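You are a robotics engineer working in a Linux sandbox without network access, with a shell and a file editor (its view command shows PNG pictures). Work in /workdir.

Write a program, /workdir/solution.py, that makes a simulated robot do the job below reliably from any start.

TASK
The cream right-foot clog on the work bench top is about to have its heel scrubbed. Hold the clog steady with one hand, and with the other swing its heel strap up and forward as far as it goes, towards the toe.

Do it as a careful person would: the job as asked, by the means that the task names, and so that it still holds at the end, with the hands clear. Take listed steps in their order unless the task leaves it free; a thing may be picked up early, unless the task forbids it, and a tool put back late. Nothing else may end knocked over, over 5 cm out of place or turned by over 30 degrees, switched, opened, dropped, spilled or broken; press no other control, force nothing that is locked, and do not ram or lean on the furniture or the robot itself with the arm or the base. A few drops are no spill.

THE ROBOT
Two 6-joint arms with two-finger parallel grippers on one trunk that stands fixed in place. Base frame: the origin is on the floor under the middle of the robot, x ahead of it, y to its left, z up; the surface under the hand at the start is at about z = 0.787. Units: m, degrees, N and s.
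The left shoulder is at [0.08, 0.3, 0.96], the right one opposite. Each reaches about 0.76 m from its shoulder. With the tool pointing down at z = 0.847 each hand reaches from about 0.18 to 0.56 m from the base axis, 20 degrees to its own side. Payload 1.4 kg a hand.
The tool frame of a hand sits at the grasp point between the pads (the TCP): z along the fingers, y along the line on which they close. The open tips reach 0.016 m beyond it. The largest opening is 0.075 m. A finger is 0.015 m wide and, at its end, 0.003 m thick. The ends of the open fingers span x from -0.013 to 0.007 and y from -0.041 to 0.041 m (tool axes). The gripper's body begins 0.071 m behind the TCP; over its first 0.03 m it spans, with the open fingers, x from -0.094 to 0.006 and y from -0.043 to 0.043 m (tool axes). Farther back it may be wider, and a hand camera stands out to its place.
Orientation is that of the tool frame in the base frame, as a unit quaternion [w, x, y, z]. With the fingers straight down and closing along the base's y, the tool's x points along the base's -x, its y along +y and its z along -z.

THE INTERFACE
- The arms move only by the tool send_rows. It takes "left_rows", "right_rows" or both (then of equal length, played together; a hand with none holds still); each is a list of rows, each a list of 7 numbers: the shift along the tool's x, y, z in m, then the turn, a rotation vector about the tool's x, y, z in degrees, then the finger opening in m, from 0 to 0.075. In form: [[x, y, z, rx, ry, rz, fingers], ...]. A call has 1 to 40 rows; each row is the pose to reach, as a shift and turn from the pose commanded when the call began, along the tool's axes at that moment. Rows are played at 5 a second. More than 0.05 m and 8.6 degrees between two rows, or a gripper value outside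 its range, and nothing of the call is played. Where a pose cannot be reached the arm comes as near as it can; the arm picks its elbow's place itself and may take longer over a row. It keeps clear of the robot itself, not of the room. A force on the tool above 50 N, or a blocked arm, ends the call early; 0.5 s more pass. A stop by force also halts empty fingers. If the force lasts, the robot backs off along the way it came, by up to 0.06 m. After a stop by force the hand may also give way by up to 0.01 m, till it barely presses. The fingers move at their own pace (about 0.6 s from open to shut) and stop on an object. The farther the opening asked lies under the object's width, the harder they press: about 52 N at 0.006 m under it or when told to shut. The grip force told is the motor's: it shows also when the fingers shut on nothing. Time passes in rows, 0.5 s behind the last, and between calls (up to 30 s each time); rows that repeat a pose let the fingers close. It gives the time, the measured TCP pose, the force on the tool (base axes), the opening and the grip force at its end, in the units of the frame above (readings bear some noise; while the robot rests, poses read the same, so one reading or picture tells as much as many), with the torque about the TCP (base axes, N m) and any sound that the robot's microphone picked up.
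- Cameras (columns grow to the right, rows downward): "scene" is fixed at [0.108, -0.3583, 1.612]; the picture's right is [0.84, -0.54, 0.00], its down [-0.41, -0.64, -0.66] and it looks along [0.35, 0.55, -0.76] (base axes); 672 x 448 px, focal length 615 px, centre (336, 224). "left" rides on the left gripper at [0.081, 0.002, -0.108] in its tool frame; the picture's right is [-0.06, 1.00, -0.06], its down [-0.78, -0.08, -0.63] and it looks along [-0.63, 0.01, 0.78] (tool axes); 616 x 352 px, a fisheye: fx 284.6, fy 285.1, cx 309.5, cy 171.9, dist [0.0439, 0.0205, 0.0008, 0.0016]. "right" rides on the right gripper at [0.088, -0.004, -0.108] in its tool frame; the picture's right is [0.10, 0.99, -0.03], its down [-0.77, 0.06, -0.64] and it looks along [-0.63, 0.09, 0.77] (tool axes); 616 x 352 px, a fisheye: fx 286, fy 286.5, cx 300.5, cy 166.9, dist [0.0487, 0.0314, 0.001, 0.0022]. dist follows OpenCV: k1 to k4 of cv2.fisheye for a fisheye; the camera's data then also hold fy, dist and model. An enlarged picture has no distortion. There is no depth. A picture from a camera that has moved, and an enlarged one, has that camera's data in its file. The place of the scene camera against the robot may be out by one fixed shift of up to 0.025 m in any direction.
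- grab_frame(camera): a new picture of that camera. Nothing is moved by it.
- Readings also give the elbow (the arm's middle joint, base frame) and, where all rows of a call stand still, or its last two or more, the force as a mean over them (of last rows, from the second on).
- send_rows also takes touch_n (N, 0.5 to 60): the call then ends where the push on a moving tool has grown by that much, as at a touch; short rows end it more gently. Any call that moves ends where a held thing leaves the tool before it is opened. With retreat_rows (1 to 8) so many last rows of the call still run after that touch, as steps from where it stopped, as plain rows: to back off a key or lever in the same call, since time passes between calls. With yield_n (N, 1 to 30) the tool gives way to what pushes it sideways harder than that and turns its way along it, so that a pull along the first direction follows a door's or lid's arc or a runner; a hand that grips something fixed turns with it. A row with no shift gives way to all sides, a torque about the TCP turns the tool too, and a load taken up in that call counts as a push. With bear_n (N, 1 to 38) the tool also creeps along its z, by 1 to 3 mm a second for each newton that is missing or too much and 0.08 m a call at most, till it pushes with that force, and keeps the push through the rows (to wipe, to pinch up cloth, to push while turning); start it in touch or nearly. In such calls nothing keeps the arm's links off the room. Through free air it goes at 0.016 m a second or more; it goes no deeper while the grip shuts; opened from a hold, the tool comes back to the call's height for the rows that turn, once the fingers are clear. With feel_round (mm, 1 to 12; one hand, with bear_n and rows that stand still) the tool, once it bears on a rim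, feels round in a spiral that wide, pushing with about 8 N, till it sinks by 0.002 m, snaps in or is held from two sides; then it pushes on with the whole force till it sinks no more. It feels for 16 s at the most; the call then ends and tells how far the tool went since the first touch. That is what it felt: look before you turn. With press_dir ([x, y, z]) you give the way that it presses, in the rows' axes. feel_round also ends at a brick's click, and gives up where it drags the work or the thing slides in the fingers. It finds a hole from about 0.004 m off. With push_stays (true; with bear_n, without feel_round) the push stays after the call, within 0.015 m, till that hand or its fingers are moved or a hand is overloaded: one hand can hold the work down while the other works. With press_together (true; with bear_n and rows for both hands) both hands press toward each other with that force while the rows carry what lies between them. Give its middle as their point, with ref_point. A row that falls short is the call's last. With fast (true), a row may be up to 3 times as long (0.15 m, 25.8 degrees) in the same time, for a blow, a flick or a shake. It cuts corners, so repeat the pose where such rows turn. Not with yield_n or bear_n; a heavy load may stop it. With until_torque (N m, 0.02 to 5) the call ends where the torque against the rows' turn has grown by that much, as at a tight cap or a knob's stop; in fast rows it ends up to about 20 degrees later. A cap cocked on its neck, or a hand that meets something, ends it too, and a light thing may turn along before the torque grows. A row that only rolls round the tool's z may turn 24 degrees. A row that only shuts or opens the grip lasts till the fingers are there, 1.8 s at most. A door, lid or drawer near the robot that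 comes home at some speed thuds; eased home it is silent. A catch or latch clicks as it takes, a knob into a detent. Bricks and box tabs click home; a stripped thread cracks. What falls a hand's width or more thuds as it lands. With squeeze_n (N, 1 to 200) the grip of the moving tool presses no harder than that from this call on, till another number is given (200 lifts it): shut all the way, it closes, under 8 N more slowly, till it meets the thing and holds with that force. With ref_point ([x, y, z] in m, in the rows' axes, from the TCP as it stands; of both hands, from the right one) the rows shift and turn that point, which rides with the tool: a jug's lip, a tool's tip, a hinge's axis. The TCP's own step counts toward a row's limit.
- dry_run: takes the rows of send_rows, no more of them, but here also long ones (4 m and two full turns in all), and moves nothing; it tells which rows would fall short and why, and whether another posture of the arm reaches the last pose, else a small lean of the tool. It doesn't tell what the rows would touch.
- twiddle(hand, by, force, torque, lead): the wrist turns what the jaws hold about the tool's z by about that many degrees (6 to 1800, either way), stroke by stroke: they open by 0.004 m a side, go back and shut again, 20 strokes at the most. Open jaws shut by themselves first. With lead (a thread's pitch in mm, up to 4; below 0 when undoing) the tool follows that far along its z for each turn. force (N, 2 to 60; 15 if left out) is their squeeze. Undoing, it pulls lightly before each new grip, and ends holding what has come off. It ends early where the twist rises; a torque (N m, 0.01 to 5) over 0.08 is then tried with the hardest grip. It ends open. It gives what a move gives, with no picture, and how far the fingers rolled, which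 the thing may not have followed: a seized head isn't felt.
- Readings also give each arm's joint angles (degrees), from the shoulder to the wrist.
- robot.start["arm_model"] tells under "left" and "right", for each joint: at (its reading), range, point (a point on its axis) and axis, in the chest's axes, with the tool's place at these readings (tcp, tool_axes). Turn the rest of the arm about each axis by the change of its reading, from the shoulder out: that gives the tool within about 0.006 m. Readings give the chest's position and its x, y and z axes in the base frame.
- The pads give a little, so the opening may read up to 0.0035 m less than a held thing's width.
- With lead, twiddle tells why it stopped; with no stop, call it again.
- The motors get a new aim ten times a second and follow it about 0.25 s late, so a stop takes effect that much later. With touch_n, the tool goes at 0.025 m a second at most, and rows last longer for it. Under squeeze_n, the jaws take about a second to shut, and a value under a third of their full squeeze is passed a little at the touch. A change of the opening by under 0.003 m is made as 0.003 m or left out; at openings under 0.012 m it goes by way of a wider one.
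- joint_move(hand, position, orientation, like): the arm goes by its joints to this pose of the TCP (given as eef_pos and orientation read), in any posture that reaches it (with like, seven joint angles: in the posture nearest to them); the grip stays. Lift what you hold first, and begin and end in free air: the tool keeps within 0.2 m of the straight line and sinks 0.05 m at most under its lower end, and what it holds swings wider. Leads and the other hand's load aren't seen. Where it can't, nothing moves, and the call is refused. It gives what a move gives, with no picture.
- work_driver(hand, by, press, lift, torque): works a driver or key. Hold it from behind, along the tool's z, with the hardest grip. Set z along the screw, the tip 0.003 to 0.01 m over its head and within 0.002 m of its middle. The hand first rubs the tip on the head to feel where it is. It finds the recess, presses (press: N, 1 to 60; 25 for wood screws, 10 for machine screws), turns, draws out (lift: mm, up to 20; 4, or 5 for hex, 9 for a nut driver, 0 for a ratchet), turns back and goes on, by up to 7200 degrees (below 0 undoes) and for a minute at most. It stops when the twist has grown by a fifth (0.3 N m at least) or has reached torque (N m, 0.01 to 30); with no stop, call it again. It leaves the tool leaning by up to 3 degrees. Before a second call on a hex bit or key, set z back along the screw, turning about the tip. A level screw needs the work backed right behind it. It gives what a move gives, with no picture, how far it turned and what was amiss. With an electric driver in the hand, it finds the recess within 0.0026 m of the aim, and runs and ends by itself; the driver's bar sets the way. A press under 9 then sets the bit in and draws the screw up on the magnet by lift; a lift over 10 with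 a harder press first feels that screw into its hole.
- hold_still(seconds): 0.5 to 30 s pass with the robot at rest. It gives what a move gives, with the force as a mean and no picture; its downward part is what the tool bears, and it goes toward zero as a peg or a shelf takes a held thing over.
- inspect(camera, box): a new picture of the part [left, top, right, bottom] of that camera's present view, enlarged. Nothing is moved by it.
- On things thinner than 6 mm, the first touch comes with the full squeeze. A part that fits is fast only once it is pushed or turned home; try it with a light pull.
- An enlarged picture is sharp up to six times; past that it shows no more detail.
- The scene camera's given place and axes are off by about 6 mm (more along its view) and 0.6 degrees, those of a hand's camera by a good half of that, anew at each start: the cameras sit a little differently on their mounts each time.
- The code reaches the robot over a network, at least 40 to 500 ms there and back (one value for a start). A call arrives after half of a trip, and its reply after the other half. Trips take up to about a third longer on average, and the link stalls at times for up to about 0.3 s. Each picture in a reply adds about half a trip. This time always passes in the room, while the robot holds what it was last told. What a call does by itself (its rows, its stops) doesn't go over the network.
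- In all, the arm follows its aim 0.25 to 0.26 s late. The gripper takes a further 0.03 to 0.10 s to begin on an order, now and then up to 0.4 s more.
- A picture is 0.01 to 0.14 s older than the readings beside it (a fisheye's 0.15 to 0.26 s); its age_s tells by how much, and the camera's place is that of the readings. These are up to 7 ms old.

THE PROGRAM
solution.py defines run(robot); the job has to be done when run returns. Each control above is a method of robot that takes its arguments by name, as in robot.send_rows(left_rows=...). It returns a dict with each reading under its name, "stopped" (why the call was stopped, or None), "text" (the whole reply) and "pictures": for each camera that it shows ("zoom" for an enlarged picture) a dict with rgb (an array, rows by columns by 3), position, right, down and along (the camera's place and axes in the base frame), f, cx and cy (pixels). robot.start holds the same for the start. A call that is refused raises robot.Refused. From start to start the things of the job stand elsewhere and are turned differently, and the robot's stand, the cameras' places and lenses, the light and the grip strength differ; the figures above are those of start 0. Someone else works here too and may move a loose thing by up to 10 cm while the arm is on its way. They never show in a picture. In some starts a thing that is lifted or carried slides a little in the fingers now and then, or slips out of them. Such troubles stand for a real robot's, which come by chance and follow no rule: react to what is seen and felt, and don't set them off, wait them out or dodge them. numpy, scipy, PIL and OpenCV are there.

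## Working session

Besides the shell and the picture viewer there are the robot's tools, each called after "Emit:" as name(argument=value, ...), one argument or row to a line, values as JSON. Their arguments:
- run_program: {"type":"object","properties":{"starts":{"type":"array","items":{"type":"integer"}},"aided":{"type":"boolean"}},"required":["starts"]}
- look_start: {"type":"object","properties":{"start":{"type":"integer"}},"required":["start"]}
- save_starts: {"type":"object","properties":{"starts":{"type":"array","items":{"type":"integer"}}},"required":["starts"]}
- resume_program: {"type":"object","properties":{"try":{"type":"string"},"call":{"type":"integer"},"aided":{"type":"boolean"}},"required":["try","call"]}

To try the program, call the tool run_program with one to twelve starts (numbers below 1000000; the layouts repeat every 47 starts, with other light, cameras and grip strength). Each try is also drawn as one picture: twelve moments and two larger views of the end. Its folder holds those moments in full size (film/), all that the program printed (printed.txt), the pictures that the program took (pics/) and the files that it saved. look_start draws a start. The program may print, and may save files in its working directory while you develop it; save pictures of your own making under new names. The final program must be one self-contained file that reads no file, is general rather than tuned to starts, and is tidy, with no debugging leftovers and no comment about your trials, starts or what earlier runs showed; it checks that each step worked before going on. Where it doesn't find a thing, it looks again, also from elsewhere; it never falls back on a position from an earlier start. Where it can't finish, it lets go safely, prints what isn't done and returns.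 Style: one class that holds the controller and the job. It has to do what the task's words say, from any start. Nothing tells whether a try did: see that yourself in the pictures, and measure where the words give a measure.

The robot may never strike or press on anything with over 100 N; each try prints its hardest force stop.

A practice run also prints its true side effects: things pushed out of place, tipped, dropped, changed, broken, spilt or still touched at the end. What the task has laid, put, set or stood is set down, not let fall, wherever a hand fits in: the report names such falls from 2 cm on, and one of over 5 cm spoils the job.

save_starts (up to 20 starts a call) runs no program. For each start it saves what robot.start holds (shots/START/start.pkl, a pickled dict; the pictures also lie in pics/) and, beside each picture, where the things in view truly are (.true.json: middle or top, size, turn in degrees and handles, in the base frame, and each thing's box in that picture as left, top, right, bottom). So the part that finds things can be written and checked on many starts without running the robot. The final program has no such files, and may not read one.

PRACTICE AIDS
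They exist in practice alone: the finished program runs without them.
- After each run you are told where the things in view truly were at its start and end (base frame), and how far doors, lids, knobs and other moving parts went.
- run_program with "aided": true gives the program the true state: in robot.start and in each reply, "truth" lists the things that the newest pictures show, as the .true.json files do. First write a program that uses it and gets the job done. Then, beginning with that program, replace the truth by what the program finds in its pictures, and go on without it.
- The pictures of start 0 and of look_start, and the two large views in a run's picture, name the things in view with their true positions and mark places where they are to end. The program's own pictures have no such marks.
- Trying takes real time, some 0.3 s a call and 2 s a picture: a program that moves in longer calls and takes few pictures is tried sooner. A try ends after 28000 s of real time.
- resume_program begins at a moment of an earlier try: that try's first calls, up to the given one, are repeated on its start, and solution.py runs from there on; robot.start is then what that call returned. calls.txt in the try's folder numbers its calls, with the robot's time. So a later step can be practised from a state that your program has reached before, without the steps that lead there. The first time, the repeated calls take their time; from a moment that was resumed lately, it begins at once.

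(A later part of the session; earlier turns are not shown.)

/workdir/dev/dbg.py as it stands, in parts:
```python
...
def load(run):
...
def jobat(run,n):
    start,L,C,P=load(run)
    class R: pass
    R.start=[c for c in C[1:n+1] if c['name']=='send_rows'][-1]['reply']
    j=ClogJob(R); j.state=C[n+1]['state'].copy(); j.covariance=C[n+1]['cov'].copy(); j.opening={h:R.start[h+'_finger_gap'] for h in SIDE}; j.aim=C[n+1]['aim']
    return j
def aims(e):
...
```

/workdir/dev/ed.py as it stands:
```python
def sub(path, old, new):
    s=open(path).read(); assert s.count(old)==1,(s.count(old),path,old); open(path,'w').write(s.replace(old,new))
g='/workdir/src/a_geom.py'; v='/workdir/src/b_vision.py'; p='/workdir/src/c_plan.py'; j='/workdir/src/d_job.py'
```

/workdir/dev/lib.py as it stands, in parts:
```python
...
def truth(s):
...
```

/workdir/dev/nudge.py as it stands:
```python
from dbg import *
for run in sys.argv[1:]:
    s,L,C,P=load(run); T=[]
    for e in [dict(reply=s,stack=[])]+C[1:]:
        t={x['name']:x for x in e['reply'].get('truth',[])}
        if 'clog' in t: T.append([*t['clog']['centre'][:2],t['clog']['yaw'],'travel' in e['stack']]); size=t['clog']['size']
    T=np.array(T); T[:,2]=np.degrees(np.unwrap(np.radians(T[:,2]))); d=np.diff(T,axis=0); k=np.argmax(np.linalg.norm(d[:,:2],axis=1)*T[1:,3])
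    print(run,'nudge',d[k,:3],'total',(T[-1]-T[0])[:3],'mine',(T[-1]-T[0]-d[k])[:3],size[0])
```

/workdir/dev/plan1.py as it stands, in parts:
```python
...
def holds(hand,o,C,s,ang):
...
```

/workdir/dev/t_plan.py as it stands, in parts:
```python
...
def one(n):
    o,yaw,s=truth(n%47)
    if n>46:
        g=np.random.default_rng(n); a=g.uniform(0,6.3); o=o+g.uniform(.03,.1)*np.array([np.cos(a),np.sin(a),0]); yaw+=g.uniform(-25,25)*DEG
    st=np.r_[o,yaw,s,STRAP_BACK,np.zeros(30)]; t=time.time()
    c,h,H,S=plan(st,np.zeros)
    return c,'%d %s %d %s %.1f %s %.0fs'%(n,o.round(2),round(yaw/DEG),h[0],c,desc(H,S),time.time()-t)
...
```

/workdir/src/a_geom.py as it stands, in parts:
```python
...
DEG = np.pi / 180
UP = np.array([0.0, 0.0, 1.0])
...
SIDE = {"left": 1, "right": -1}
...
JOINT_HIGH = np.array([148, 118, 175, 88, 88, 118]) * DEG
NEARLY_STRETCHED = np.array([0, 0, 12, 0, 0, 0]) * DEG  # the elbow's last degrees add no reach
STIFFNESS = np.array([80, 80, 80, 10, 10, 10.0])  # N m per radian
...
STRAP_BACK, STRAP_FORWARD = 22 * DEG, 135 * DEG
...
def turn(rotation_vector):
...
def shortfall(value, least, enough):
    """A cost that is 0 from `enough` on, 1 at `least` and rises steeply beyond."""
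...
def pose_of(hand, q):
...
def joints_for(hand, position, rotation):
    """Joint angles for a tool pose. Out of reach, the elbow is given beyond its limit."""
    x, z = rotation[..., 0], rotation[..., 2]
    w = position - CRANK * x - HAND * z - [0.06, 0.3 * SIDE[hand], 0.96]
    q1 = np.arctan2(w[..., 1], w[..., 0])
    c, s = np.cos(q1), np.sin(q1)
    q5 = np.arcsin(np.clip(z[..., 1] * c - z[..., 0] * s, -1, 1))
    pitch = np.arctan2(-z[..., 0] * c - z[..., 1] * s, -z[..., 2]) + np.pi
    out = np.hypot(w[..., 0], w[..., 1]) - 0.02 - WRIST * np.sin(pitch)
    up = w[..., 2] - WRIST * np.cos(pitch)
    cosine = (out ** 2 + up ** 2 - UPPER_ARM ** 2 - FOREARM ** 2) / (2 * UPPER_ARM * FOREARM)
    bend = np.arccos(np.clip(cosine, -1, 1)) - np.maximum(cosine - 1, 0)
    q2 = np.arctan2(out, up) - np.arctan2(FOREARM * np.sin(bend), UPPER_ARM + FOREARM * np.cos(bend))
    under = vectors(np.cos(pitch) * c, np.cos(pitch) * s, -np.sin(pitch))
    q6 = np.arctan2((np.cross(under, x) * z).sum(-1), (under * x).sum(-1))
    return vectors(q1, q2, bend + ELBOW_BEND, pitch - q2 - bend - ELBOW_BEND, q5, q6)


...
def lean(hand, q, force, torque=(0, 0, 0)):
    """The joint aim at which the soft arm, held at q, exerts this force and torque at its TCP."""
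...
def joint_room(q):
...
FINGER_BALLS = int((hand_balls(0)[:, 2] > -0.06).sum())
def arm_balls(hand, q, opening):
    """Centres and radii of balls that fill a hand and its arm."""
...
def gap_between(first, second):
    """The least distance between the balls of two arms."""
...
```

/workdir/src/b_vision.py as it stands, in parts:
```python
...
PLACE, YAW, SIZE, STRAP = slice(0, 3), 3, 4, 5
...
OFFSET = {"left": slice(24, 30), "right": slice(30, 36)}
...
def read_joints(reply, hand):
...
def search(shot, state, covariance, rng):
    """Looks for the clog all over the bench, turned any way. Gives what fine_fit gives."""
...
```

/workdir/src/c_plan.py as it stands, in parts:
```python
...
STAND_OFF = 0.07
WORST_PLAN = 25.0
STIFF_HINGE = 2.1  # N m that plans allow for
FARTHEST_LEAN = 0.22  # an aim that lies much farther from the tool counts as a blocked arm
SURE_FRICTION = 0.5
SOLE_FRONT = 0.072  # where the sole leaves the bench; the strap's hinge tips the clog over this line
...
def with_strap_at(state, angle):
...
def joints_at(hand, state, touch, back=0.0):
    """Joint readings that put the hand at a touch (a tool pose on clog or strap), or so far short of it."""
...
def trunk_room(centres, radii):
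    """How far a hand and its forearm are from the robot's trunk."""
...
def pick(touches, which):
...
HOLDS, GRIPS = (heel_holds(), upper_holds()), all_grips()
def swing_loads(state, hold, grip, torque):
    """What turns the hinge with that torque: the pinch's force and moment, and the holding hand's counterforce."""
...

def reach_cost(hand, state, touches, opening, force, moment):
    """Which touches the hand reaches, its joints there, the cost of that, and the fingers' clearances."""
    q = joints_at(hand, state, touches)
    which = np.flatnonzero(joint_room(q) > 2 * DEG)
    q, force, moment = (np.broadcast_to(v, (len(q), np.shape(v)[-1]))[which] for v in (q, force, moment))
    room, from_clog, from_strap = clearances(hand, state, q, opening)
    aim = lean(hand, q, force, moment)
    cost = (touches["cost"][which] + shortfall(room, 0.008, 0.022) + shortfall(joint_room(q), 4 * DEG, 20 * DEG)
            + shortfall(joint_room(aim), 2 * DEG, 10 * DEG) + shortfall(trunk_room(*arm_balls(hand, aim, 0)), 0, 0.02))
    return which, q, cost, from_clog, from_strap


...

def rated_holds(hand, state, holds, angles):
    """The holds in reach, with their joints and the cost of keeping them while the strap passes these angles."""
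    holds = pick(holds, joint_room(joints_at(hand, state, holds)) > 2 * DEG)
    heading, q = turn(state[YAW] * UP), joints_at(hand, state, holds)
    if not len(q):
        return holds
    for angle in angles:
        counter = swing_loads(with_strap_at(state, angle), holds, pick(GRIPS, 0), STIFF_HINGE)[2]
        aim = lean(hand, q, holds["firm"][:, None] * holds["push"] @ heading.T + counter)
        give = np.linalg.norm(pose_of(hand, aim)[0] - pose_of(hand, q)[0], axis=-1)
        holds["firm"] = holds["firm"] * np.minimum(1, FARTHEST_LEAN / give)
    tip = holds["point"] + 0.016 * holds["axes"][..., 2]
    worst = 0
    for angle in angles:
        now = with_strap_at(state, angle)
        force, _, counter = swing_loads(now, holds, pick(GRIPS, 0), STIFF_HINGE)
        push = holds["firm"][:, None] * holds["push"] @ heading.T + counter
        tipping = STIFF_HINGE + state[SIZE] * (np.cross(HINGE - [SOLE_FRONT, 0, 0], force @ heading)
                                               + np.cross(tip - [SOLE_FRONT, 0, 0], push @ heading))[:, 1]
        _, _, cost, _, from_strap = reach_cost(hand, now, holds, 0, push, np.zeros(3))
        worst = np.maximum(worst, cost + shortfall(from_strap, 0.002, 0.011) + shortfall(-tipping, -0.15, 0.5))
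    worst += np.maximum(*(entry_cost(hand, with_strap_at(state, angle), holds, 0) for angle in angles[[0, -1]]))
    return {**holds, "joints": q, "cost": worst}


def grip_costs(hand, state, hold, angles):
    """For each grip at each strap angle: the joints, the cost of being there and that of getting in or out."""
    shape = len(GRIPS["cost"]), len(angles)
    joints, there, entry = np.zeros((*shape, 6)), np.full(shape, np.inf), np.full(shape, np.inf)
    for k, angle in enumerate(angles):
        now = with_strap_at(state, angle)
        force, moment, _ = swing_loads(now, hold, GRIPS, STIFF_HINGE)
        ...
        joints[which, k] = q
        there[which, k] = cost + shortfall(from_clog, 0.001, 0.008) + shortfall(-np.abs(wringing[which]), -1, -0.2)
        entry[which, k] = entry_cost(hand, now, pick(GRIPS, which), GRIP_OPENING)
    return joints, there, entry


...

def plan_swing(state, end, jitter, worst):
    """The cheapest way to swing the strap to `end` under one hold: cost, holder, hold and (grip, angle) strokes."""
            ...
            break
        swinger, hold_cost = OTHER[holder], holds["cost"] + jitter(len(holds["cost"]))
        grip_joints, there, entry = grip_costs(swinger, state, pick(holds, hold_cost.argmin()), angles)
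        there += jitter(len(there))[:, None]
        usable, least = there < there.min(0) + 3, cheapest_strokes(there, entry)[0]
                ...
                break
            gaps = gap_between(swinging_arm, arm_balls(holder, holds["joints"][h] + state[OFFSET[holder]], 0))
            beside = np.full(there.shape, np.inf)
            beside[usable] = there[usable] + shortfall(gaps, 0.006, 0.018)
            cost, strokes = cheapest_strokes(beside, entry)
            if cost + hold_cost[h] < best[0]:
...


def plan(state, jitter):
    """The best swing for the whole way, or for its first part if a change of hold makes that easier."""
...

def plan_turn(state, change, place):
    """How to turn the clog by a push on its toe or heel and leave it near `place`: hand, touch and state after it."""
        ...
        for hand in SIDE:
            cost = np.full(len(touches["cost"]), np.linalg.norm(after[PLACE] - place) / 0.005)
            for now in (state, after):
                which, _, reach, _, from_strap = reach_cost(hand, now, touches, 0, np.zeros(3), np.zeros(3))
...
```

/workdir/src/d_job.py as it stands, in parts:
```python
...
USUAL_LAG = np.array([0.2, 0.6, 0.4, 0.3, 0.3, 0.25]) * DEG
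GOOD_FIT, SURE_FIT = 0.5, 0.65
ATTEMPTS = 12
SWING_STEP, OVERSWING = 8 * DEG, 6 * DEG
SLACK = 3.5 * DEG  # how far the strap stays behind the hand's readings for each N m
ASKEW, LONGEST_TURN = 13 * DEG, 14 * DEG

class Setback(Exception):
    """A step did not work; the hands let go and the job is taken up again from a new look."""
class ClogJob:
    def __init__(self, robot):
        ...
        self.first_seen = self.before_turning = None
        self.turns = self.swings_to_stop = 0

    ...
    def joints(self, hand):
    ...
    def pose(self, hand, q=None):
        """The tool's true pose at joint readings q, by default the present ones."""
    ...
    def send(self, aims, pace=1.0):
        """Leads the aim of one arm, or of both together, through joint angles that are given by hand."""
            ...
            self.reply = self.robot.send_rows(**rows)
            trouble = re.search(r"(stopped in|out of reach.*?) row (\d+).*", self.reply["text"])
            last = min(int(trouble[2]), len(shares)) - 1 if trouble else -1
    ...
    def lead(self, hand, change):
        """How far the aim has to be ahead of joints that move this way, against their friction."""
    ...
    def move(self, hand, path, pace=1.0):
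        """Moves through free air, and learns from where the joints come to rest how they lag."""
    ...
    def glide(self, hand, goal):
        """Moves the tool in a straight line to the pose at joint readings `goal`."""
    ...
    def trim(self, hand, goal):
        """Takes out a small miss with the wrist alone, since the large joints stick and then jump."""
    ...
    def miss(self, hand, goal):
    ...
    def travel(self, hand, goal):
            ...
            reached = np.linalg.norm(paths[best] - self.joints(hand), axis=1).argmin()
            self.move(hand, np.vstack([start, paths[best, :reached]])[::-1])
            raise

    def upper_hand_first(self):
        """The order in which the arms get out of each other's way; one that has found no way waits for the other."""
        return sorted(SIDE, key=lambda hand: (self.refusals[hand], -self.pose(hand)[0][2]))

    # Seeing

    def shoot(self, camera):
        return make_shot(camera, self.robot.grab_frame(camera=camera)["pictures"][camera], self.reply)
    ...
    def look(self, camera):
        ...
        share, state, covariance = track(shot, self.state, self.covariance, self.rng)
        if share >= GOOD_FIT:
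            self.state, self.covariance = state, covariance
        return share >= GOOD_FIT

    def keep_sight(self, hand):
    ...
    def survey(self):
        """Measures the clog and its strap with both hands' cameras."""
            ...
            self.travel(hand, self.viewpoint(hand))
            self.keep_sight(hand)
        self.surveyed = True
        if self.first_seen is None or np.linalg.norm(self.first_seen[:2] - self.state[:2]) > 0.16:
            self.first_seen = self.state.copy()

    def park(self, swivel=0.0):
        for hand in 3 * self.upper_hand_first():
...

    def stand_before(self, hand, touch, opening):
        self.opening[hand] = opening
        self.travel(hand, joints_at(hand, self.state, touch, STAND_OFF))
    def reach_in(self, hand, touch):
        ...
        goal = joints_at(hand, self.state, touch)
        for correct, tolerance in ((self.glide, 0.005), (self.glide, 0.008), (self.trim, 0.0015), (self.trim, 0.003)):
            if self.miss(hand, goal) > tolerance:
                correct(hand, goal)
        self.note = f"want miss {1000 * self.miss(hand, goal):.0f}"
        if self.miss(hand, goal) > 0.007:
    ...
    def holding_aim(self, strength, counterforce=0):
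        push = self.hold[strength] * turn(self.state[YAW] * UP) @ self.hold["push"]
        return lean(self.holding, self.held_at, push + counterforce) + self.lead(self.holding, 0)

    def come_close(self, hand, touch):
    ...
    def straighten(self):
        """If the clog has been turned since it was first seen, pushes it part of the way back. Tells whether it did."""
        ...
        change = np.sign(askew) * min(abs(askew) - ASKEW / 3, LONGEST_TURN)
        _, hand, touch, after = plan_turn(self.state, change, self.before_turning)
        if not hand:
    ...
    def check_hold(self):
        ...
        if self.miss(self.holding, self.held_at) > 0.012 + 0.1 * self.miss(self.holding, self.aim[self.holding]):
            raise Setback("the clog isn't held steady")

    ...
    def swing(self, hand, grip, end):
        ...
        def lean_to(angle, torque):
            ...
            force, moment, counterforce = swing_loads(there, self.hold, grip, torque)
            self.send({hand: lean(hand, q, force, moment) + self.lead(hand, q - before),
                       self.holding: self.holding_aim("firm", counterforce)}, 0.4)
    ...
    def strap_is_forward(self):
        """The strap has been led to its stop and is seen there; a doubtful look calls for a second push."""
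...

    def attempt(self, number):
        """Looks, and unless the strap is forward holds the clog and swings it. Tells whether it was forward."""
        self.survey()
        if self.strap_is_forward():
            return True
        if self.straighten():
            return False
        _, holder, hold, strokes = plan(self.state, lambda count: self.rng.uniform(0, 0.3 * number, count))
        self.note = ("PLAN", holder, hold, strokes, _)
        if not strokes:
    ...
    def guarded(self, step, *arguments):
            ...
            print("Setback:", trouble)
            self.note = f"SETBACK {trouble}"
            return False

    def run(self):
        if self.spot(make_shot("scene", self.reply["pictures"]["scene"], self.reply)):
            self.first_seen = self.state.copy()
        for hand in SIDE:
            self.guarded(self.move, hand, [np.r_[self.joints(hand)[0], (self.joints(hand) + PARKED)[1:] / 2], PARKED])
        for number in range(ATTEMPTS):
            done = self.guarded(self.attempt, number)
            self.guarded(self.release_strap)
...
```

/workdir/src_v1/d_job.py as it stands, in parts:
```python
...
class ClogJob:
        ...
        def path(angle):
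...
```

```bash
cd /workdir && python3 dev/sum.py $(ls -dv runs/029_*)
```

```text
25: r 2.9 H(4,0 a59 t65) 80:(y32 p-34 w10) (8 travel MOVED 86 24) (9 BADLOOK left 0.12) <9 clog isn't seen where it was> <14 TURN -22 -14 right x-110 c1.7> (25 glide MOVED 11 -14) r 3.8 H(4,0 a140 t20) 80:(y-34 p59 w0) [s56 tilt0 mv0 yw0 tq0.6 F9 g20-20] <60 out of reach, approached as far as arm can: row 2 (row 2: ar> <62 out of reach, approached as far as arm can: row 1 (row 1: ar> l 2.6 H(-112,4 a-55 t18) 135:(y-31 p44 w10) [s135 tilt0 mv1 yw1 tq0.6 F14 | fit0.80 T0.7 est135 true135 n114 201s
32: r 4.6 H(4,0 a-59 t80) 80:(y38 p-77 w0) [s86 tilt0 mv1 yw1 tq1.8 F13 g19-20] r 1.7 H(-112,0 a0 t26) 135:(y27 p-89 w10) [s135 tilt1 mv1 yw2 tq2.1 F14 g21-21] | fit0.66 T1.7 est133 true135 n88 164s
38: r 3.7 H(4,0 a180 t50) 80:(y-40 p83 w0) [s82 tilt0 mv1 yw1 tq0.9 F11 g20-20] r 2.5 H(44,0 a180 t35) 135:(y-36 p81 w20) [s135 tilt0 mv1 yw0 tq0.7 F12 g20-20] | fit0.73 T1.0 est134 true135 n92 169s
39: l 5.9 H(4,0 a180 t50) 66:(y37 p-87 w10) 80:(y38 p-77 w10) (26 BADLOOK right 0.47) <26 clog isn't seen where it was> l 6.1 H(4,0 a140 t50) 80:(y34 p-85 w20) [s89 tilt0 mv1 yw1 tq0.8 F11 g19-20] r 2.8 H(-115,7 a-102 t18) 135:(y-29 p74 w10) <103 left hand doesn't get to its place> r 3.2 H(-115,7 a-102 t26) 135:(y-29 p74 w10) [s135 tilt1 mv2 yw1 tq0.9 F10 g20-20] | fit0.61 T1.6 est135 true135 n155 248s
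40: l 4.7 H(4,0 a180 t50) 80:(y37 p-87 w10) [s78 tilt0 mv1 yw0 tq0.9 F12 g20-20] l 3.0 H(35,0 a180 t20) 135:(y27 p-79 w10) [s113 tilt0 mv1 yw0 tq0.7 F8 g20-20] <76 stopped in row 3 (left hand): arm was blocked; commanded pos> r 1.7 H(-111,8 a-87 t18) 135:(y-31 p34 w10) <110 left hand doesn't get to its place> <113 out of reach, approached as far as arm can: row 2 (row 2: ar> (116 travel MOVED 33 39) (117 BADLOOK left 0.20) <117 clog isn't seen where it was | fit0.72 T0.5 est133 true135 n342 663s
41: r 2.6 H(3,0 a160 t65) 80:(y32 p-14 w10) [s79 tilt0 mv0 yw0 tq0.5 F10 g22-22] l 0.9 H(-112,-3 a-14 t26) 135:(y-30 p54 w10) [s135 tilt0 mv1 yw1 tq0.4 F5 g22-23] | fit0.75 T0.3 est134 true135 n89 130s
42: r 4.5 H(-113,0 a35 t18) 49:(y35 p-64 w0) 135:(y27 p-79 w10) (9 travel MOVED 85 34) (10 BADLOOK left 0.10) <10 clog isn't seen where it was> <15 TURN -35 -14 left x97 c2.6> (26 glide MOVED 16 -14) <32 TURN -21 -14 right x-117 c2.8> (43 glide MOVED 9 -8) l 3.6 H(4,0 a-120 t35) 55:(y32 p-54 w0) [s21 tilt2 mv3 yw2 tq0.7 F5 g21-21] <70 clog isn't held steady> <80 TURN -14 -10 right x-117 c1.1> (90 glide MOVED 5 -7) l 3.4 H(4,0 a-120 t20) 55:(y32 p-44 w10) [ | fit0.62 T0.3 est135 true135 n181 331s
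43: r 3.5 H(4,0 a-19 t80) 80:(y38 p-77 w10) [s82 tilt0 mv1 yw0 tq1.2 F13 g19-20] r 1.3 H(-111,-4 a20 t26) 135:(y28 p-70 w20) [s135 tilt0 mv0 yw1 tq1.1 F14 g19-20] | fit0.62 T1.5 est134 true135 n90 150s
44: r 3.2 H(4,0 a59 t65) 80:(y32 p-12 w20) (11 glide MOVED 33 1) (12 shoot MOVED 26 2) (12 BADLOOK right 0.18) <12 clog isn't seen where it was> (13 release_clog MOVED 23 1) r 3.9 H(4,0 a-140 t80) 51:(y-44 p23 w0) 80:(y-42 p52 w10) [s56 tilt0 mv1 yw0 tq1.5 F12 g19-19] <52 out of reach, approached as far as arm can: row 8 (row 8: ar> l 1.8 H(-113,0 a-35 t26) 135:(y-32 p23 w10) [s135 tilt1 mv2 yw5 tq1.7 F21 g20-21] | fit0.83 T2.5 est133 true135 n103 193s
45: r 2.6 H(4,0 a180 t50) 80:(y-41 p63 w0) [s78 tilt0 mv1 yw0 tq0.9 F10 g20-20] l 1.4 H(-115,2 a50 t26) 135:(y-29 p64 w10) [s135 tilt0 mv0 yw0 tq0.9 F7 g20-21] | fit0.61 T0.9 est134 true135 n90 150s
46: r 2.7 H(3,0 a-160 t65) 80:(y-41 p73 w0) [s81 tilt0 mv3 yw2 tq1.3 F14 g22-22] r 2.0 H(35,0 a180 t20) 135:(y-36 p80 w10) [s135 tilt0 mv1 yw1 tq1.0 F15 g21-22] | fit0.69 T1.6 est134 true135 n91 163s
48: l 14.4 H(-113,0 a35 t18) 64:(y-43 p82 w30) 135:(y-29 p74 w10) (27 set_fingers MOVED 10 4) [s59 tilt6 mv3 yw2 tq0.8 F9 g16-17] [s135 tilt1 mv2 yw1 tq1.0 F7 g20-20] | fit0.66 T0.5 est136 true135 n72 122s
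```

```bash
cd /workdir; LIM=2000 python3 dev/sum.py runs/029_start40 | cut -c460-; cd dev; python3 sw.py 029_40 74 76; python3 calls.py 029_40 101 113 | cut -c1-150; python3 sw.py 029_42 68 70; python3 calls.py 029_42 57 59 | grep rest
```

```text
s> <122 TURN -41 -14 left x-98 c1.7> (133 glide MOVED 8 -13) <139 TURN -29 -14 right x97 c1.3> (151 glide MOVED 15 -12) <157 TURN -16 -12 left x-95 c2.8> (167 glide MOVED 7 -10) l 2.6 H(35,0 a180 t20) 135:(y28 p-70 w20) [s135 tilt0 mv1 yw0 tq0.5 F11 g20-20] <201 stopped in row 4 (left hand): arm was blocked; commanded pos> r 2.0 H(-104,13 a-99 t26) 135:(y-26 p34 w0) (229 glide MOVED 7 -4) (230 BADLOOK left 0.40) <230 clog isn't seen where it was> (235 release_clog MOVED 6 -1) r 2.2 H(-111,8 a-87 t18) 135:(y-32 p23 w10) <264 left hand doesn't get to its place> r 1.9 H(-123,-1 a-100 t18) 135:(y-32 p23 w10) <297 left hand doesn't get to its place> r 2.2 H(-104,13 a-99 t26) 135:(y-26 p44 w0) [s135 tilt1 mv1 yw0 tq0.9 F12 g21-21] | fit0.72 T0.5 est133 true135 n342 663s

74 swing s99 t0 (564 44 164) l F[ -6  0 -20] M[0.1 1.4 0. ] g0 r F[ 4 2 -6] M[-0.2 0.8 0.3] g20 | 99 now 99 torque 0.6 holder 22
75 swing s107 t0 (564 44 164) l F[ -6 -1 -20] M[ 0.1 1.4 -0.1] g0 r F[ 3 1 -5] M[-0.1 0.6 0.1] g20 | 106 now 109 torque 0.6 holder 22
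76 swing s113 t0 (563 45 164) l F[-3 1 -4] M[-0.  0.3 0.1] g0 r F[1 1 0] M[ 0.1 -0. -0. ] g20 | SETBACK stopped in row 3 (left hand): the arm was 
101 reach_in/glide l [-16  60  42  71 -32  94] [ 0.2 -9.1 10.2 -7.7 -2.3 -0.3] [10 -1  0] aimgap 124 true 113 [56 54 18]
   look left 0.94 [557.  60. 731.] [166. 112.]
103 reach_in/glide l [-17  57  48  65 -32  92] [ 0.5 -7.3  7.4 -5.9 -1.7 -0.1] [ 8 -2  1] aimgap 114 true 102 [54 36  8]
   look left 0.93 [557.  60. 731.] [166. 112.]
105 reach_in/glide l [-18  58  51  61 -32  91] [ 0.2 -7.4  7.2 -5.6 -1.8 -0.4] [ 9 -1 -1] aimgap 98 true 89 [51 32  4]
   look left 0.93 [557.  60. 731.] [166. 112.]
107 reach_in/glide l [-18  57  51  60 -32  90] [ 0.2 -7.4  6.9 -5.2 -1.5 -0.2] [ 9 -1  0] aimgap 92 true 82 [51 18  4]
108 reach_in/glide l [-18  57  52  60 -32  91] [ 0.3 -7.3  6.6 -5.1 -1.6  0.4] [ 8 -2 -1] aimgap 91 true 81 [51 18  3]
109 reach_in/trim l [-18  60  47  62 -35  91] [ 0.5 -5.5  6.5 -5.3 -2.2  0.6] [-8  2  0] aimgap 84 true 73 [50 13  3]
110 reach_in/trim l [-18  63  43  65 -36  92] [ 0.2 -5.1  7.2 -6.4 -2.4  0.5] [-8  2  1] aimgap 78 true 68 [42  7  4]
   want miss 31
   SETBACK the left hand doesn't get to its place
111 guarded l [-18  67  34  71 -36  92] [ 0.5 -6.5 10.6 -8.2 -1.8  0. ] [0 1 2] aimgap 84 true 72 [44  5  4]
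111 guarded r [ 18  74  63 -13  55 -97] [ 0.4  2.6  0.5  5.9 -0.4  1.6] [ 2 -1  4] aimgap 78 true 82 [-16  -3  19]
112 guarded/release_strap l [-18  67  34  71 -36  92] [ 0.5 -6.6 10.6 -8.2 -1.8  0. ] [-2  0  3] aimgap 84 true 72 [44  5  4]
113 release_strap/back_off l [-17  74  21  80 -37  92] [ 2.4 -8.3  8.6 -3.3 -1.7  2.3] [-7  1  1] aimgap 90 true 77 [49  8  1]
   SETBACK out of reach, approached as far as the arm can: row 2 (row 2: 
 |look 0.80 s20 | miss 1
69 set_fingers s21 t0 (634 39 48) r F[ 3 -1 -3] M[ 0.1 0. -0.1] g21
70 swing s21 t2 (633 42 50) l F[ -9  5 -17] M[-0.8 -0.4 0.2] g0 r F[ 4 -1 2] M[ 0.3 0.7 -0.2] g21 | 20 now 22 torque 0.5 holder 74 | SETBACK the clog isn't held steady
```

```bash
cd /workdir/dev; cat > /tmp/q.py <<'E'
import sys; sys.path.insert(0,'/workdir/dev')
from dbg import *
s,L,C,P=load('029_40')
for n in (74,75,76,200,201):
    A=aims(C[n])['left']; q=read_joints(C[n-1]['reply'],'left'); print(n,np.linalg.norm(pose_of('left',A)[0]-pose_of('left',q)[0],axis=1),((A[-1]-q)/DEG).round())
s,L,C,P=load('029_25'); e=C[60]; A=aims(e); q={h:read_joints(C[59]['reply'],h) for h in SIDE}
print([l[:60] for l in e['reply']['text'].split('\n') if 'reach' in l])
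G=lambda a,b:(gap_between(arm_balls('left',a,0.02),arm_balls('right',b,0))*1e3).round()
print('aa',G(A['left'],A['right']),'a-q',G(A['left'],q['right']),'q-a',G(q['left'],A['right']),'qq',G(q['left'],q['right']))
s,L,C,P=load('029_44'); e=C[52]; print(e['stack'],{h:(trunk_room(*arm_balls(h,a,0))*1e3).round() for h,a in aims(e).items()})
for h,a in aims(e).items(): c,r=arm_balls(h,a[-3],0); k=(np.maximum(c[:,0]-.15,c[:,2]-.905)-r)[:-4].argmin(); print(k,c[k],r[k])
s,L,C,P=load('029_42'); st=C[70]['state']; H=turn(st[YAW]*UP)
for n in (69,70): p,R=pose_of('left',read_joints(C[n]['reply'],'left')+st[OFFSET['left']]); print((p+.016*R[:,2]-st[PLACE])@H/st[SIZE])
print(P[1][2]['axes'],P[1][2]['firm'],[e['text'] for e in L if e['kind']=='note' and 'rest' in e['text'][:10][0:9]] if 0 else [e['text'] for e in L if e['kind']=='note' and isinstance(e['text'],str) and 'rest' in e['text']])
E
python3 /tmp/q.py; python3 calls.py 029_39 99 103 | cut -c1-150; cd ..; python3 dev/looks.py 029_42:57,68 029_39:26
```

```text
74 [0.207 0.207 0.207 0.207] [ 0.  7.  3. 28.  2.  5.]
75 [0.207 0.207 0.207 0.207] [ 0.  7.  4. 28.  2.  5.]
76 [0.207 0.208 0.208] [ 0.  7.  4. 28.  2.  5.]
200 [0.204 0.204 0.204 0.204] [-0.  7.  4. 27.  2.  4.]
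201 [0.204 0.204 0.204 0.204] [-0.  7.  4. 27.  2.  4.]
['left hand out of reach, approached as far as the arm can: ro']
aa [-20. -21. -22. -23. -23.] a-q [24. 24. 24. 23. 23.] q-a [-19. -18. -18. -18. -18.] qq 30.0
['guarded', 'attempt', 'grip_strap', 'stand_before', 'travel', 'move'] {'left': array([24., 36., 51., 58., 58., 55., 51., 48., 48.])}
63 [ 0.223 -0.169  0.935] 0.022
[0.005 0.003 0.094]
[-0.048  0.032  0.053]
[[ 0.287  0.866 -0.41 ]
 [ 0.497 -0.5   -0.709]
 [-0.819  0.    -0.574]] 24.471955372072568 ['want rest [-0.  2. -6.]', 'want rest [-2.  1. -5.]', 'want rest [-1.  0. -6.]']
   look left 0.71 [ 555. -125.  691.] [165.  89.]
100 reach_in/glide l [-25  88  21  24 -69  44] [-0.1  4.  -6.6  3.4 -0.3  0.2] [-3  2  2] aimgap 91 true 75 [25  4  0]
101 reach_in/glide l [-25  88  20  25 -69  44] [-0.   3.7 -6.   3.2  0.2  0.1] [-6  3  3] aimgap 91 true 74 [23  1  0]
102 reach_in/trim l [-25  88  22  16 -72  44] [-0.1  0.9 -3.7  2.1 -0.7  0.4] [ 4 -2 -3] aimgap 92 true 74 [25  4  1]
103 reach_in/trim l [-25  88  24  11 -75  44] [-0.   1.3 -2.5  1.1 -0.3 -0.1] [-9  5  3] aimgap 93 true 77 [32 20  4]
   want miss 12
   SETBACK the left hand doesn't get to its place
```

View /workdir/pics/m.png

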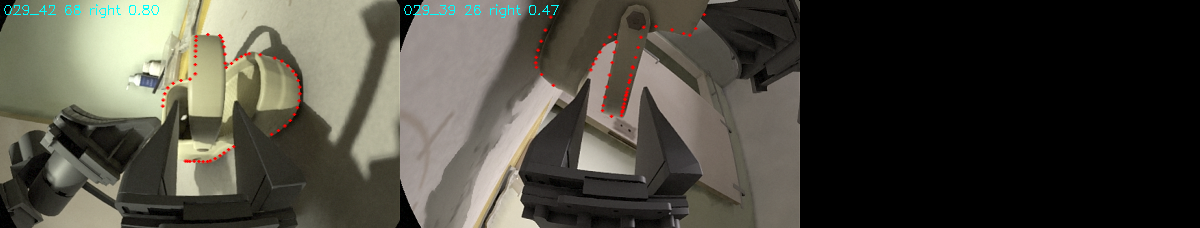

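```bash
cd /workdir/dev; cat > /tmp/q.py <<'E'
import sys; sys.path.insert(0,'/workdir/dev')
from dbg import *
R=[]
for run in glob.glob('/workdir/runs/0[12][0789]_*'):
    try: s,L,C,P=load(run.split('/')[-1].replace('start',''))
    except Exception: continue
    best=None
    for n,e in enumerate(C[1:],1):
        if e['name']=='send_rows' and 'aim' in e:
            for h,A in aims(e).items():
                st=e['reply']['stopped']; k=-1
                if st:
                    if h not in st or 'blocked;' not in st: continue
                    k=int(re.search(r'row (\d+)',st)[1])-1
                q=read_joints((C[n-1] if st and C[n-1]['name']=='send_rows' else e)['reply'],h); (p,a),(p2,a2)=pose_of(h,A[k]),pose_of(h,q)
                r=(bool(st),round(np.linalg.norm(p-p2)*1e3),round(Rotation.from_matrix(a.T@a2).magnitude()/DEG,1),round(np.abs(A[k]-q).max()/DEG,1),run[-11:],n)
                if st: R.append(r)
                else: best=max(best or r,r)
    if best: R.append(best)
for r in sorted(R)[::-1][:14]: print(*r)
s,L,C,P=load('029_44'); e=C[52]; q=read_joints(e['reply'],'left'); c,r=arm_balls('left',q,.04); print((q/DEG).round()); print(c[FINGER_BALLS+6:][c[FINGER_BALLS+6:,0]<.25])
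E
python3 /tmp/q.py
```

```text
True 272 49.2 33.9 018_start11 17
True 271 49.7 33.9 018_start11 35
True 260 52.7 35.3 /018_start2 17
True 259 52.6 35.2 /018_start2 48
True 258 40.2 22.3 /018_start8 49
True 252 45.4 31.8 018_start11 53
True 251 50.8 34.1 /018_start2 32
True 208 39.9 27.7 029_start40 76
True 204 38.7 26.9 029_start40 201
False 433 125.0 161.0 018_start11 56
False 317 142.0 116.0 028_start32 223
False 258 154.6 163.3 /018_start2 50
False 256 42.1 35.0 /018_start8 66
False 213 34.3 16.7 028_start30 41
[-58.  35.  92.  16.  15. -80.]
[[ 0.219 -0.167  0.932]
 [ 0.229  0.028  1.136]
 [ 0.208  0.063  1.168]
 [ 0.186  0.098  1.199]
 [ 0.249 -0.003  1.094]
 [ 0.224  0.036  1.114]
 [ 0.2    0.075  1.135]
 [ 0.176  0.114  1.155]
 [ 0.151  0.154  1.175]
 [ 0.131  0.186  1.122]
 [ 0.111  0.218  1.068]
 [ 0.091  0.251  1.014]
 [ 0.071  0.283  0.96 ]]
```

```bash
cd /workdir/dev; python3 - <<'E'
from ed import *
sub(g,'[0, 0, 12, 0, 0, 0]','[0, 0, 15, 0, 0, 0]')
sub(g,'''    """Joint angles for a tool pose. Out of reach, the elbow is given beyond its limit."""''','''    """Joint angles for a tool pose. Out of reach, the arm is stretched toward it."""''')
sub(g,' - np.maximum(cosine - 1, 0)','')
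sub(p,'FARTHEST_LEAN = 0.22 ','FARTHEST_LEAN = 0.185 ')
sub(p,'SURE_FRICTION = 0.5','SURE_FRICTION = 0.4')
sub(p,'''    for angle in angles:
        counter = swing_loads(with_strap_at(state, angle), holds, pick(GRIPS, 0), STIFF_HINGE)[2]
        aim = lean(hand, q, holds["firm"][:, None] * holds["push"] @ heading.T + counter)
        give = np.linalg.norm(pose_of(hand, aim)[0] - pose_of(hand, q)[0], axis=-1)
        holds["firm"] = holds["firm"] * np.minimum(1, FARTHEST_LEAN / give)
''','''    for angle in angles:
        counter = swing_loads(with_strap_at(state, angle), holds, pick(GRIPS, 0), STIFF_HINGE)[2]
        aim = lean(hand, q, holds["firm"][:, None] * holds["push"] @ heading.T + counter)
        holds["firm"] = holds["firm"] * bearable_share(hand, q, aim)
''')
sub(p,'''def rated_holds(''','''def bearable_share(hand, q, aim):
    """How much of a lean the arm may take before it counts as blocked."""
    return np.minimum(1, FARTHEST_LEAN / np.linalg.norm(pose_of(hand, aim)[0] - pose_of(hand, q)[0], axis=-1))


def rated_holds(''')
sub(p,'FARTHEST_LEAN = 0.185  # an aim that lies much farther from the tool counts as a blocked arm','FARTHEST_LEAN = 0.185')
sub(p,'''    return {**holds, "joints": q, "cost": worst}''','''    return {**holds, "joints": q, "aim": lean(hand, q, push), "cost": worst}''')
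sub(p,'def plan_swing(state, end, jitter, worst):','def plan_swing(state, end, dislike, worst):')
sub(p,'holds["cost"] + jitter(len(holds["cost"]))','holds["cost"] + dislike(holder, holds["joints"])')
sub(p,'there += jitter(len(there))[:, None]','there += dislike(swinger, grip_joints)')
sub(p,'''            gaps = gap_between(swinging_arm, arm_balls(holder, holds["joints"][h] + state[OFFSET[holder]], 0))
            beside = np.full(there.shape, np.inf)
            beside[usable] = there[usable] + shortfall(gaps, 0.006, 0.018)
''','''            to_arm, to_aim = (gap_between(swinging_arm, arm_balls(holder, holds[key][h] + state[OFFSET[holder]], 0))
                              for key in ("joints", "aim"))
            beside = np.full(there.shape, np.inf)
            beside[usable] = there[usable] + shortfall(np.minimum(to_arm, to_aim + 0.008), 0.006, 0.018)
''')
s=open(p).read().replace('jitter','dislike'); open(p,'w').write(s)
sub(p,'def plan_turn(state, change, place):','def plan_turn(state, change, place, dislike):')
sub(p,'''            cost = np.full(len(touches["cost"]), np.linalg.norm(after[PLACE] - place) / 0.005)
''','''            cost = dislike(hand, joints_at(hand, state, touches)) + np.linalg.norm(after[PLACE] - place) / 0.005
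''')

sub(j,'ATTEMPTS = 12','ATTEMPTS = 16')
sub(j,'ASKEW, LONGEST_TURN = 13 * DEG, 14 * DEG','ASKEW, LONGEST_TURN = 14 * DEG, 15 * DEG')
sub(j,'''        self.turns = self''','''        self.under_way, self.failures = None, []
        self.turns = self''')
sub(j,'''            self.move(hand, np.vstack([start, paths[best, :reached]])[::-1])
            raise
''','''            self.move(hand, np.vstack([start, paths[best, :reached]])[::-1])
            raise
        self.check_aim(hand, paths[best, -1] - paths[best, -2])

    def check_aim(self, hand, last_change):
        """A stop leaves the arm's own aim off the one kept here; in free air that shows as a lag beyond friction's."""
        if np.abs(self.aim[hand] - self.joints(hand) - USUAL_LAG * np.sign(last_change)).max() > 2 * DEG:
            self.lag[hand] = np.outer([-1, 1], USUAL_LAG)
            self.aim[hand] = self.joints(hand) + self.lead(hand, last_change)
''')
sub(j,'''        if share >= GOOD_FIT:
            self.state, self.covariance = state, covariance
        return share >= GOOD_FIT
''','''        seen = share >= (FAIR_FIT if self.gripping else GOOD_FIT)
        if seen:
            self.state, self.covariance = state, covariance
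        return seen
''')
sub(j,'GOOD_FIT, SURE_FIT = 0.5,','FAIR_FIT, GOOD_FIT, SURE_FIT = 0.4, 0.5,')
sub(j,'''    def stand_before(self, hand, touch, opening):
''','''    def dislike(self, hand, q):
        """The added cost of poses like those at which a step has failed."""
        position, axes = pose_of(hand, q)
        cost = np.zeros(q.shape[:-1])
        for place, rotation in (pose_of(*failure) for failure in self.failures if failure[0] == hand):
            cost += 2 * np.exp(-((position - place) ** 2).sum(-1) / 0.03 ** 2 - ((axes - rotation) ** 2).sum((-1, -2)) / 0.5)
        return cost

    def stand_before(self, hand, touch, opening):
        self.under_way = hand, joints_at(hand, self.state, touch)
''')
sub(j,'''            self.keep_sight(hand)
            self.glide(hand, joints_at(hand, self.state, touch, back))
''','''            self.keep_sight(hand)
            goal = joints_at(hand, self.state, touch, back)
            if joint_room(goal + 0.6 * NEARLY_STRETCHED) < 0:
                raise Setback(f"the {hand} hand's place is out of reach")
            self.glide(hand, goal)
''')
sub(j,'''        for correct, tolerance in ((self.glide, 0.005), (self.glide, 0.008), (self.trim, 0.0015), (self.trim, 0.003)):
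            if self.miss(hand, goal) > tolerance:
                correct(hand, goal)
''','''        for tolerance in (0.005, 0.008):
            if self.miss(hand, goal) > tolerance:
                self.glide(hand, goal)
        for tolerance in (0.0015, 0.003):
            if tolerance < self.miss(hand, goal) < 0.012:
                self.trim(hand, goal)
''')
sub(j,'change, self.before_turning)','change, self.before_turning, self.dislike)')
sub(j,'''        return lean(self.holding, self.held_at, push + counterforce) + self.lead(self.holding, 0)
''','''        hand, q = self.holding, self.held_at
        aim = lean(hand, q, push + counterforce)
        return q + (aim - q) * bearable_share(hand, q, aim) + self.lead(hand, 0)
''')
sub(j,'''            raise Setback("the clog isn't held steady")''','''            self.under_way = self.holding, self.held_at
            raise Setback("the clog isn't held steady")''')
sub(j,'''            self.send({hand: lean(hand, q, force, moment)''','''            self.under_way = hand, q
            self.send({hand: lean(hand, q, force, moment)''')
sub(j,'''    def attempt(self, number):
        """Looks, and unless the strap is forward holds the clog and swings it. Tells whether it was forward."""
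        self.survey()
        if self.strap_is_forward():
            return True
        if self.straighten():
            return False
        _, holder, hold, strokes = plan(self.state, lambda count: self.rng.uniform(0, 0.3 * number, count))
''','''    def attempt(self, last):
        """Looks, and does the next part of the job. Tells whether it was seen to be done already."""
        self.survey()
        if not last and self.straighten():
            return False
        if last or self.strap_is_forward():
            return self.strap_is_forward()
        _, holder, hold, strokes = plan(self.state, self.dislike)
''')
sub(j,'''            self.note = f"SETBACK {trouble}"
            return False
''','''            self.note = f"SETBACK {trouble}"
            if self.under_way:
                self.failures.append(self.under_way)
            return False
        finally:
            self.under_way = None
''')
sub(j,'self.guarded(self.attempt, number)','self.guarded(self.attempt, number == ATTEMPTS - 1)')
sub('t_plan.py','plan(st,np.zeros)','plan(st,lambda h,q:np.zeros(q.shape[:-1]))')
sub('t_plan.py','g.uniform(-25,25)','g.uniform(-14,14)')
sub('t_plan.py','h[0],c,','(h or "-")[0],c,')
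sub('t_plan.py','c>4.2','c>6.5')
E
cd ..; export OMP_NUM_THREADS=1 OPENBLAS_NUM_THREADS=1; time python3 dev/t_plan.py
```

```text
1 [ 0.76 -0.12  0.73] -71 l 18.7 H(-113,0 a35 t18) 64:(y-43 p82 w30) 135:(y-29 p64 w10) 2s
8 [0.66 0.15 0.65] 99 l 7.1 H(4,0 a-160 t35) 80:(y35 p-64 w10) 3s
21 [0.71 0.01 0.66] 30 r 7.0 H(-113,0 a35 t26) 93:(y35 p-64 w0) 135:(y27 p-93 w30) 5s
30 [0.57 0.12 0.8 ] -171 r 7.5 H(4,0 a180 t35) 66:(y-42 p94 w30) 80:(y-43 p82 w10) 3s
39 [ 0.55 -0.13  0.7 ] 166 l 6.6 H(4,0 a160 t50) 80:(y34 p-85 w20) 3s
48 [ 0.7  -0.07  0.73] -71 l 7.9 H(-112,3 a15 t18) 135:(y-36 p80 w10) 3s
50 [ 0.48 -0.29  0.63] 101 - 25.0 NONE 3s
55 [0.71 0.07 0.65] 91 r 16.8 H(-115,-2 a-50 t18) 50:(y37 p-100 w30) 78:(y38 p-77 w10) 135:(y27 p-79 w10) 1s
66 [ 0.74 -0.18  0.73] -125 - 25.0 NONE 1s
77 [0.59 0.06 0.8 ] -178 r 7.3 H(4,0 a-140 t50) 51:(y-42 p105 w30) 80:(y-43 p82 w30) 3s
79 [ 0.54 -0.35  0.76] 36 - 25.0 NONE 2s
95 [ 0.67 -0.14  0.73] -79 r 7.9 H(4,0 a140 t20) 80:(y-41 p63 w10) 4s
97 [ 0.43 -0.26  0.63] 101 l 8.9 H(4,0 a-160 t50) 80:(y35 p-54 w0) 4s
102 [0.7  0.21 0.65] 108 - 25.0 NONE 1s
110 [ 0.65 -0.07  0.72] 145 l 11.4 H(4,0 a160 t35) 80:(y37 p-87 w10) 2s
113 [ 0.71 -0.13  0.73] -123 r 10.5 H(4,0 a180 t20) 51:(y-40 p93 w10) 80:(y-40 p83 w0) 1s
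115 [ 0.69 -0.06  0.66] 31 r 6.7 H(-113,0 a35 t18) 93:(y35 p-64 w0) 135:(y27 p-93 w30) 3s
126 [ 0.61 -0.33  0.76] 12 - 25.0 NONE 2s
133 [ 0.61 -0.14  0.7 ] 162 l 20.7 H(4,0 a140 t35) 36:(y37 p-97 w10) 64:(y37 p-88 w20) 78:(y38 p-77 w10) 107:(y38 p-77 w0) 135:(y25 p-49 w10) 3s
134 [0.63 0.03 0.74] 165 l 11.4 H(4,0 a180 t50) 36:(y36 p-109 w20) 51:(y39 p-97 w30) 80:(y37 p-88 w20) 3s
real	5m0.794s
user	9m11.290s
sys	0m10.006s
```

```bash
cd /workdir/dev; python3 - <<'E'
from ed import *
sub(p,'''def reach_cost(''','''def if_stiff(cost):
    """Flattens a cost that comes true only with a stiff hinge, so that it ranks below a sure collision."""
    return np.minimum(cost, 4 + 0.15 * cost)


def reach_cost(''')
sub(p,'''    cost = (touches["cost"][which] + shortfall(room, 0.008, 0.022) + shortfall(joint_room(q), 4 * DEG, 20 * DEG)
            + shortfall(joint_room(aim), 2 * DEG, 10 * DEG) + shortfall(trunk_room(*arm_balls(hand, aim, 0)), 0, 0.02))
''','''    cost = (touches["cost"][which] + shortfall(room, 0.008, 0.022) + shortfall(joint_room(q), 4 * DEG, 20 * DEG)
            + if_stiff(shortfall(joint_room(aim + NEARLY_STRETCHED), 2 * DEG, 10 * DEG))
            + shortfall(trunk_room(*arm_balls(hand, aim, 0)), 0, 0.02))
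''')
sub(p,'shortfall(-tipping, -0.15, 0.5)','if_stiff(shortfall(-tipping, -0.15, 0.5))')
sub(p,'''        there[which, k] = cost + shortfall(from_clog, 0.001, 0.008) + shortfall(-np.abs(wringing[which]), -1, -0.2)
''','''        there[which, k] = (cost + shortfall(from_clog, 0.001, 0.008)
                           + if_stiff(shortfall(-np.abs(wringing[which]), -1, -0.2)))
''')
sub(p,'WORST_PLAN = 25.0','WORST_PLAN = 50.0')
E
cd ..; export OMP_NUM_THREADS=1 OPENBLAS_NUM_THREADS=1; python3 dev/t_plan.py 1 8 30 50 55 66 79 97 102 110 113 126 133 134
```

```text
1 [ 0.76 -0.12  0.73] -71 l 9.5 H(-113,0 a35 t18) 64:(y-43 p82 w30) 135:(y-29 p64 w10) 3s
8 [0.66 0.15 0.65] 99 l 7.1 H(4,0 a-160 t35) 80:(y35 p-64 w10) 4s
30 [0.57 0.12 0.8 ] -171 r 7.5 H(4,0 a180 t35) 66:(y-42 p94 w30) 80:(y-43 p82 w10) 3s
50 [ 0.48 -0.29  0.63] 101 l 11.7 H(44,0 a180 t20) 64:(y35 p-54 w0) 135:(y29 p-60 w20) 3s
55 [0.71 0.07 0.65] 91 l 10.8 H(4,0 a-120 t35) 80:(y35 p-64 w10) 2s
66 [ 0.74 -0.18  0.73] -125 - 50.0 NONE 1s
79 [ 0.54 -0.35  0.76] 36 - 50.0 NONE 2s
97 [ 0.43 -0.26  0.63] 101 l 9.1 H(4,0 a-160 t50) 80:(y37 p-34 w0) 4s
102 [0.7  0.21 0.65] 108 - 50.0 NONE 1s
110 [ 0.65 -0.07  0.72] 145 l 10.3 H(44,0 a140 t35) 78:(y37 p-87 w10) 135:(y28 p-69 w10) 2s
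113 [ 0.71 -0.13  0.73] -123 r 10.3 H(35,0 a180 t20) 36:(y-40 p93 w10) 135:(y-35 p89 w0) 1s
126 [ 0.61 -0.33  0.76] 12 - 50.0 NONE 2s
133 [ 0.61 -0.14  0.7 ] 162 l 13.8 H(35,0 a180 t20) 36:(y37 p-97 w10) 64:(y37 p-88 w20) 107:(y38 p-77 w10) 135:(y32 p-74 w10) 2s
134 [0.63 0.03 0.74] 165 l 11.4 H(4,0 a180 t50) 36:(y36 p-109 w20) 51:(y39 p-97 w30) 80:(y37 p-87 w10) 3s
```

```bash
cd /workdir/dev; cat > why.py <<'E'
from lib import *
np.set_printoptions(precision=0,suppress=True)
for n in map(int,sys.argv[1:]):
    o,yaw,s=truth(n%47)
    if n>46:
        g=np.random.default_rng(n); a=g.uniform(0,6.3); o=o+g.uniform(.03,.1)*np.array([np.cos(a),np.sin(a),0]); yaw+=g.uniform(-14,14)*DEG
    st=np.r_[o,yaw,s,STRAP_BACK,np.zeros(30)]; A=np.linspace(22,135,7)*DEG
    for h in SIDE:
        _,th,en=grip_costs(h,st,pick(HOLDS[1],0),A)
        print(n,h[0],'d%.3f'%np.linalg.norm(o+[0,0,.08]-[.08,.3*SIDE[h],.96]),'holds',np.array([rated_holds(h,st,H,a)['cost'].min(initial=np.inf) for H in HOLDS for a in (A[:4],A[3:])]),'grips',(th+en).min(0))
E
python3 why.py 66 79 102 126 1 133; python3 - <<'E'
from lib import *
D=[max(np.linalg.norm(truth(n)[0]+[0,0,.08]-[.08,.3*s,.96]) for s in (1,-1)) for n in range(47)]
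print(np.sort(D)[-16:].round(2),np.argsort(D)[-16:])
E
python3 nudge.py $(ls -d ../runs/0{18,19,20,27,28,29}_* | sed 's/.*runs.//;s/start//') | awk '{gsub(/[][]/," "); if (($3*$3+$4*$4)>0.0003) printf "%s(%d,%d,%d) ",$1,$3*1000,$4*1000,$5}'
```

```text
66 l d0.829 holds [inf inf inf inf] grips [inf inf inf inf inf inf inf]
66 r d0.688 holds [30. 29.  6.  6.] grips [2. 1. 1. 0. 0. 0. 1.]
79 l d0.808 holds [inf inf inf inf] grips [inf inf inf inf inf inf inf]
79 r d0.484 holds [4. 0. 1. 4.] grips [0. 0. 0. 0. 0. 0. 1.]
102 l d0.670 holds [7. 1. 6. 6.] grips [1. 0. 0. 0. 0. 0. 1.]
102 r d0.839 holds [inf inf inf inf] grips [inf inf inf inf inf inf inf]
126 l d0.832 holds [inf inf inf inf] grips [inf inf inf inf inf inf inf]
126 r d0.545 holds [ 4.  0.  1. 13.] grips [0. 0. 0. 0. 0. 0. 1.]
1 l d0.807 holds [ 7.  5. inf inf] grips [ 0.  0.  1. inf inf inf inf]
1 r d0.716 holds [6. 1. 8. 9.] grips [0. 0. 0. 0. 0. 0. 1.]
133 l d0.712 holds [inf inf  6.  6.] grips [inf inf inf inf  2.  1.  1.]
133 r d0.582 holds [12.  1.  1.  1.] grips [1. 0. 0. 0. 0. 0. 0.]
[0.68 0.68 0.68 0.68 0.68 0.69 0.71 0.71 0.71 0.71 0.72 0.74 0.75 0.77
 0.78 0.81] [15  3 28 45 27 26 42  6 36  7 13 21 19  8 32  1]
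018_0(-2,-79,-18) 018_10(-11,80,-17) 018_3(-80,11,30) 018_5(61,-36,5) 018_6(7,55,4) 020_15(-4,-87,-31) 020_17(16,58,-1) 020_3(90,-30,-33) 027_18(-4,-21,0) 027_23(-48,63,30) 027_3(38,62,-11) 028_27(64,21,7) 029_25(62,61,24) 029_40(21,26,39) 029_42(-71,48,34) 
```

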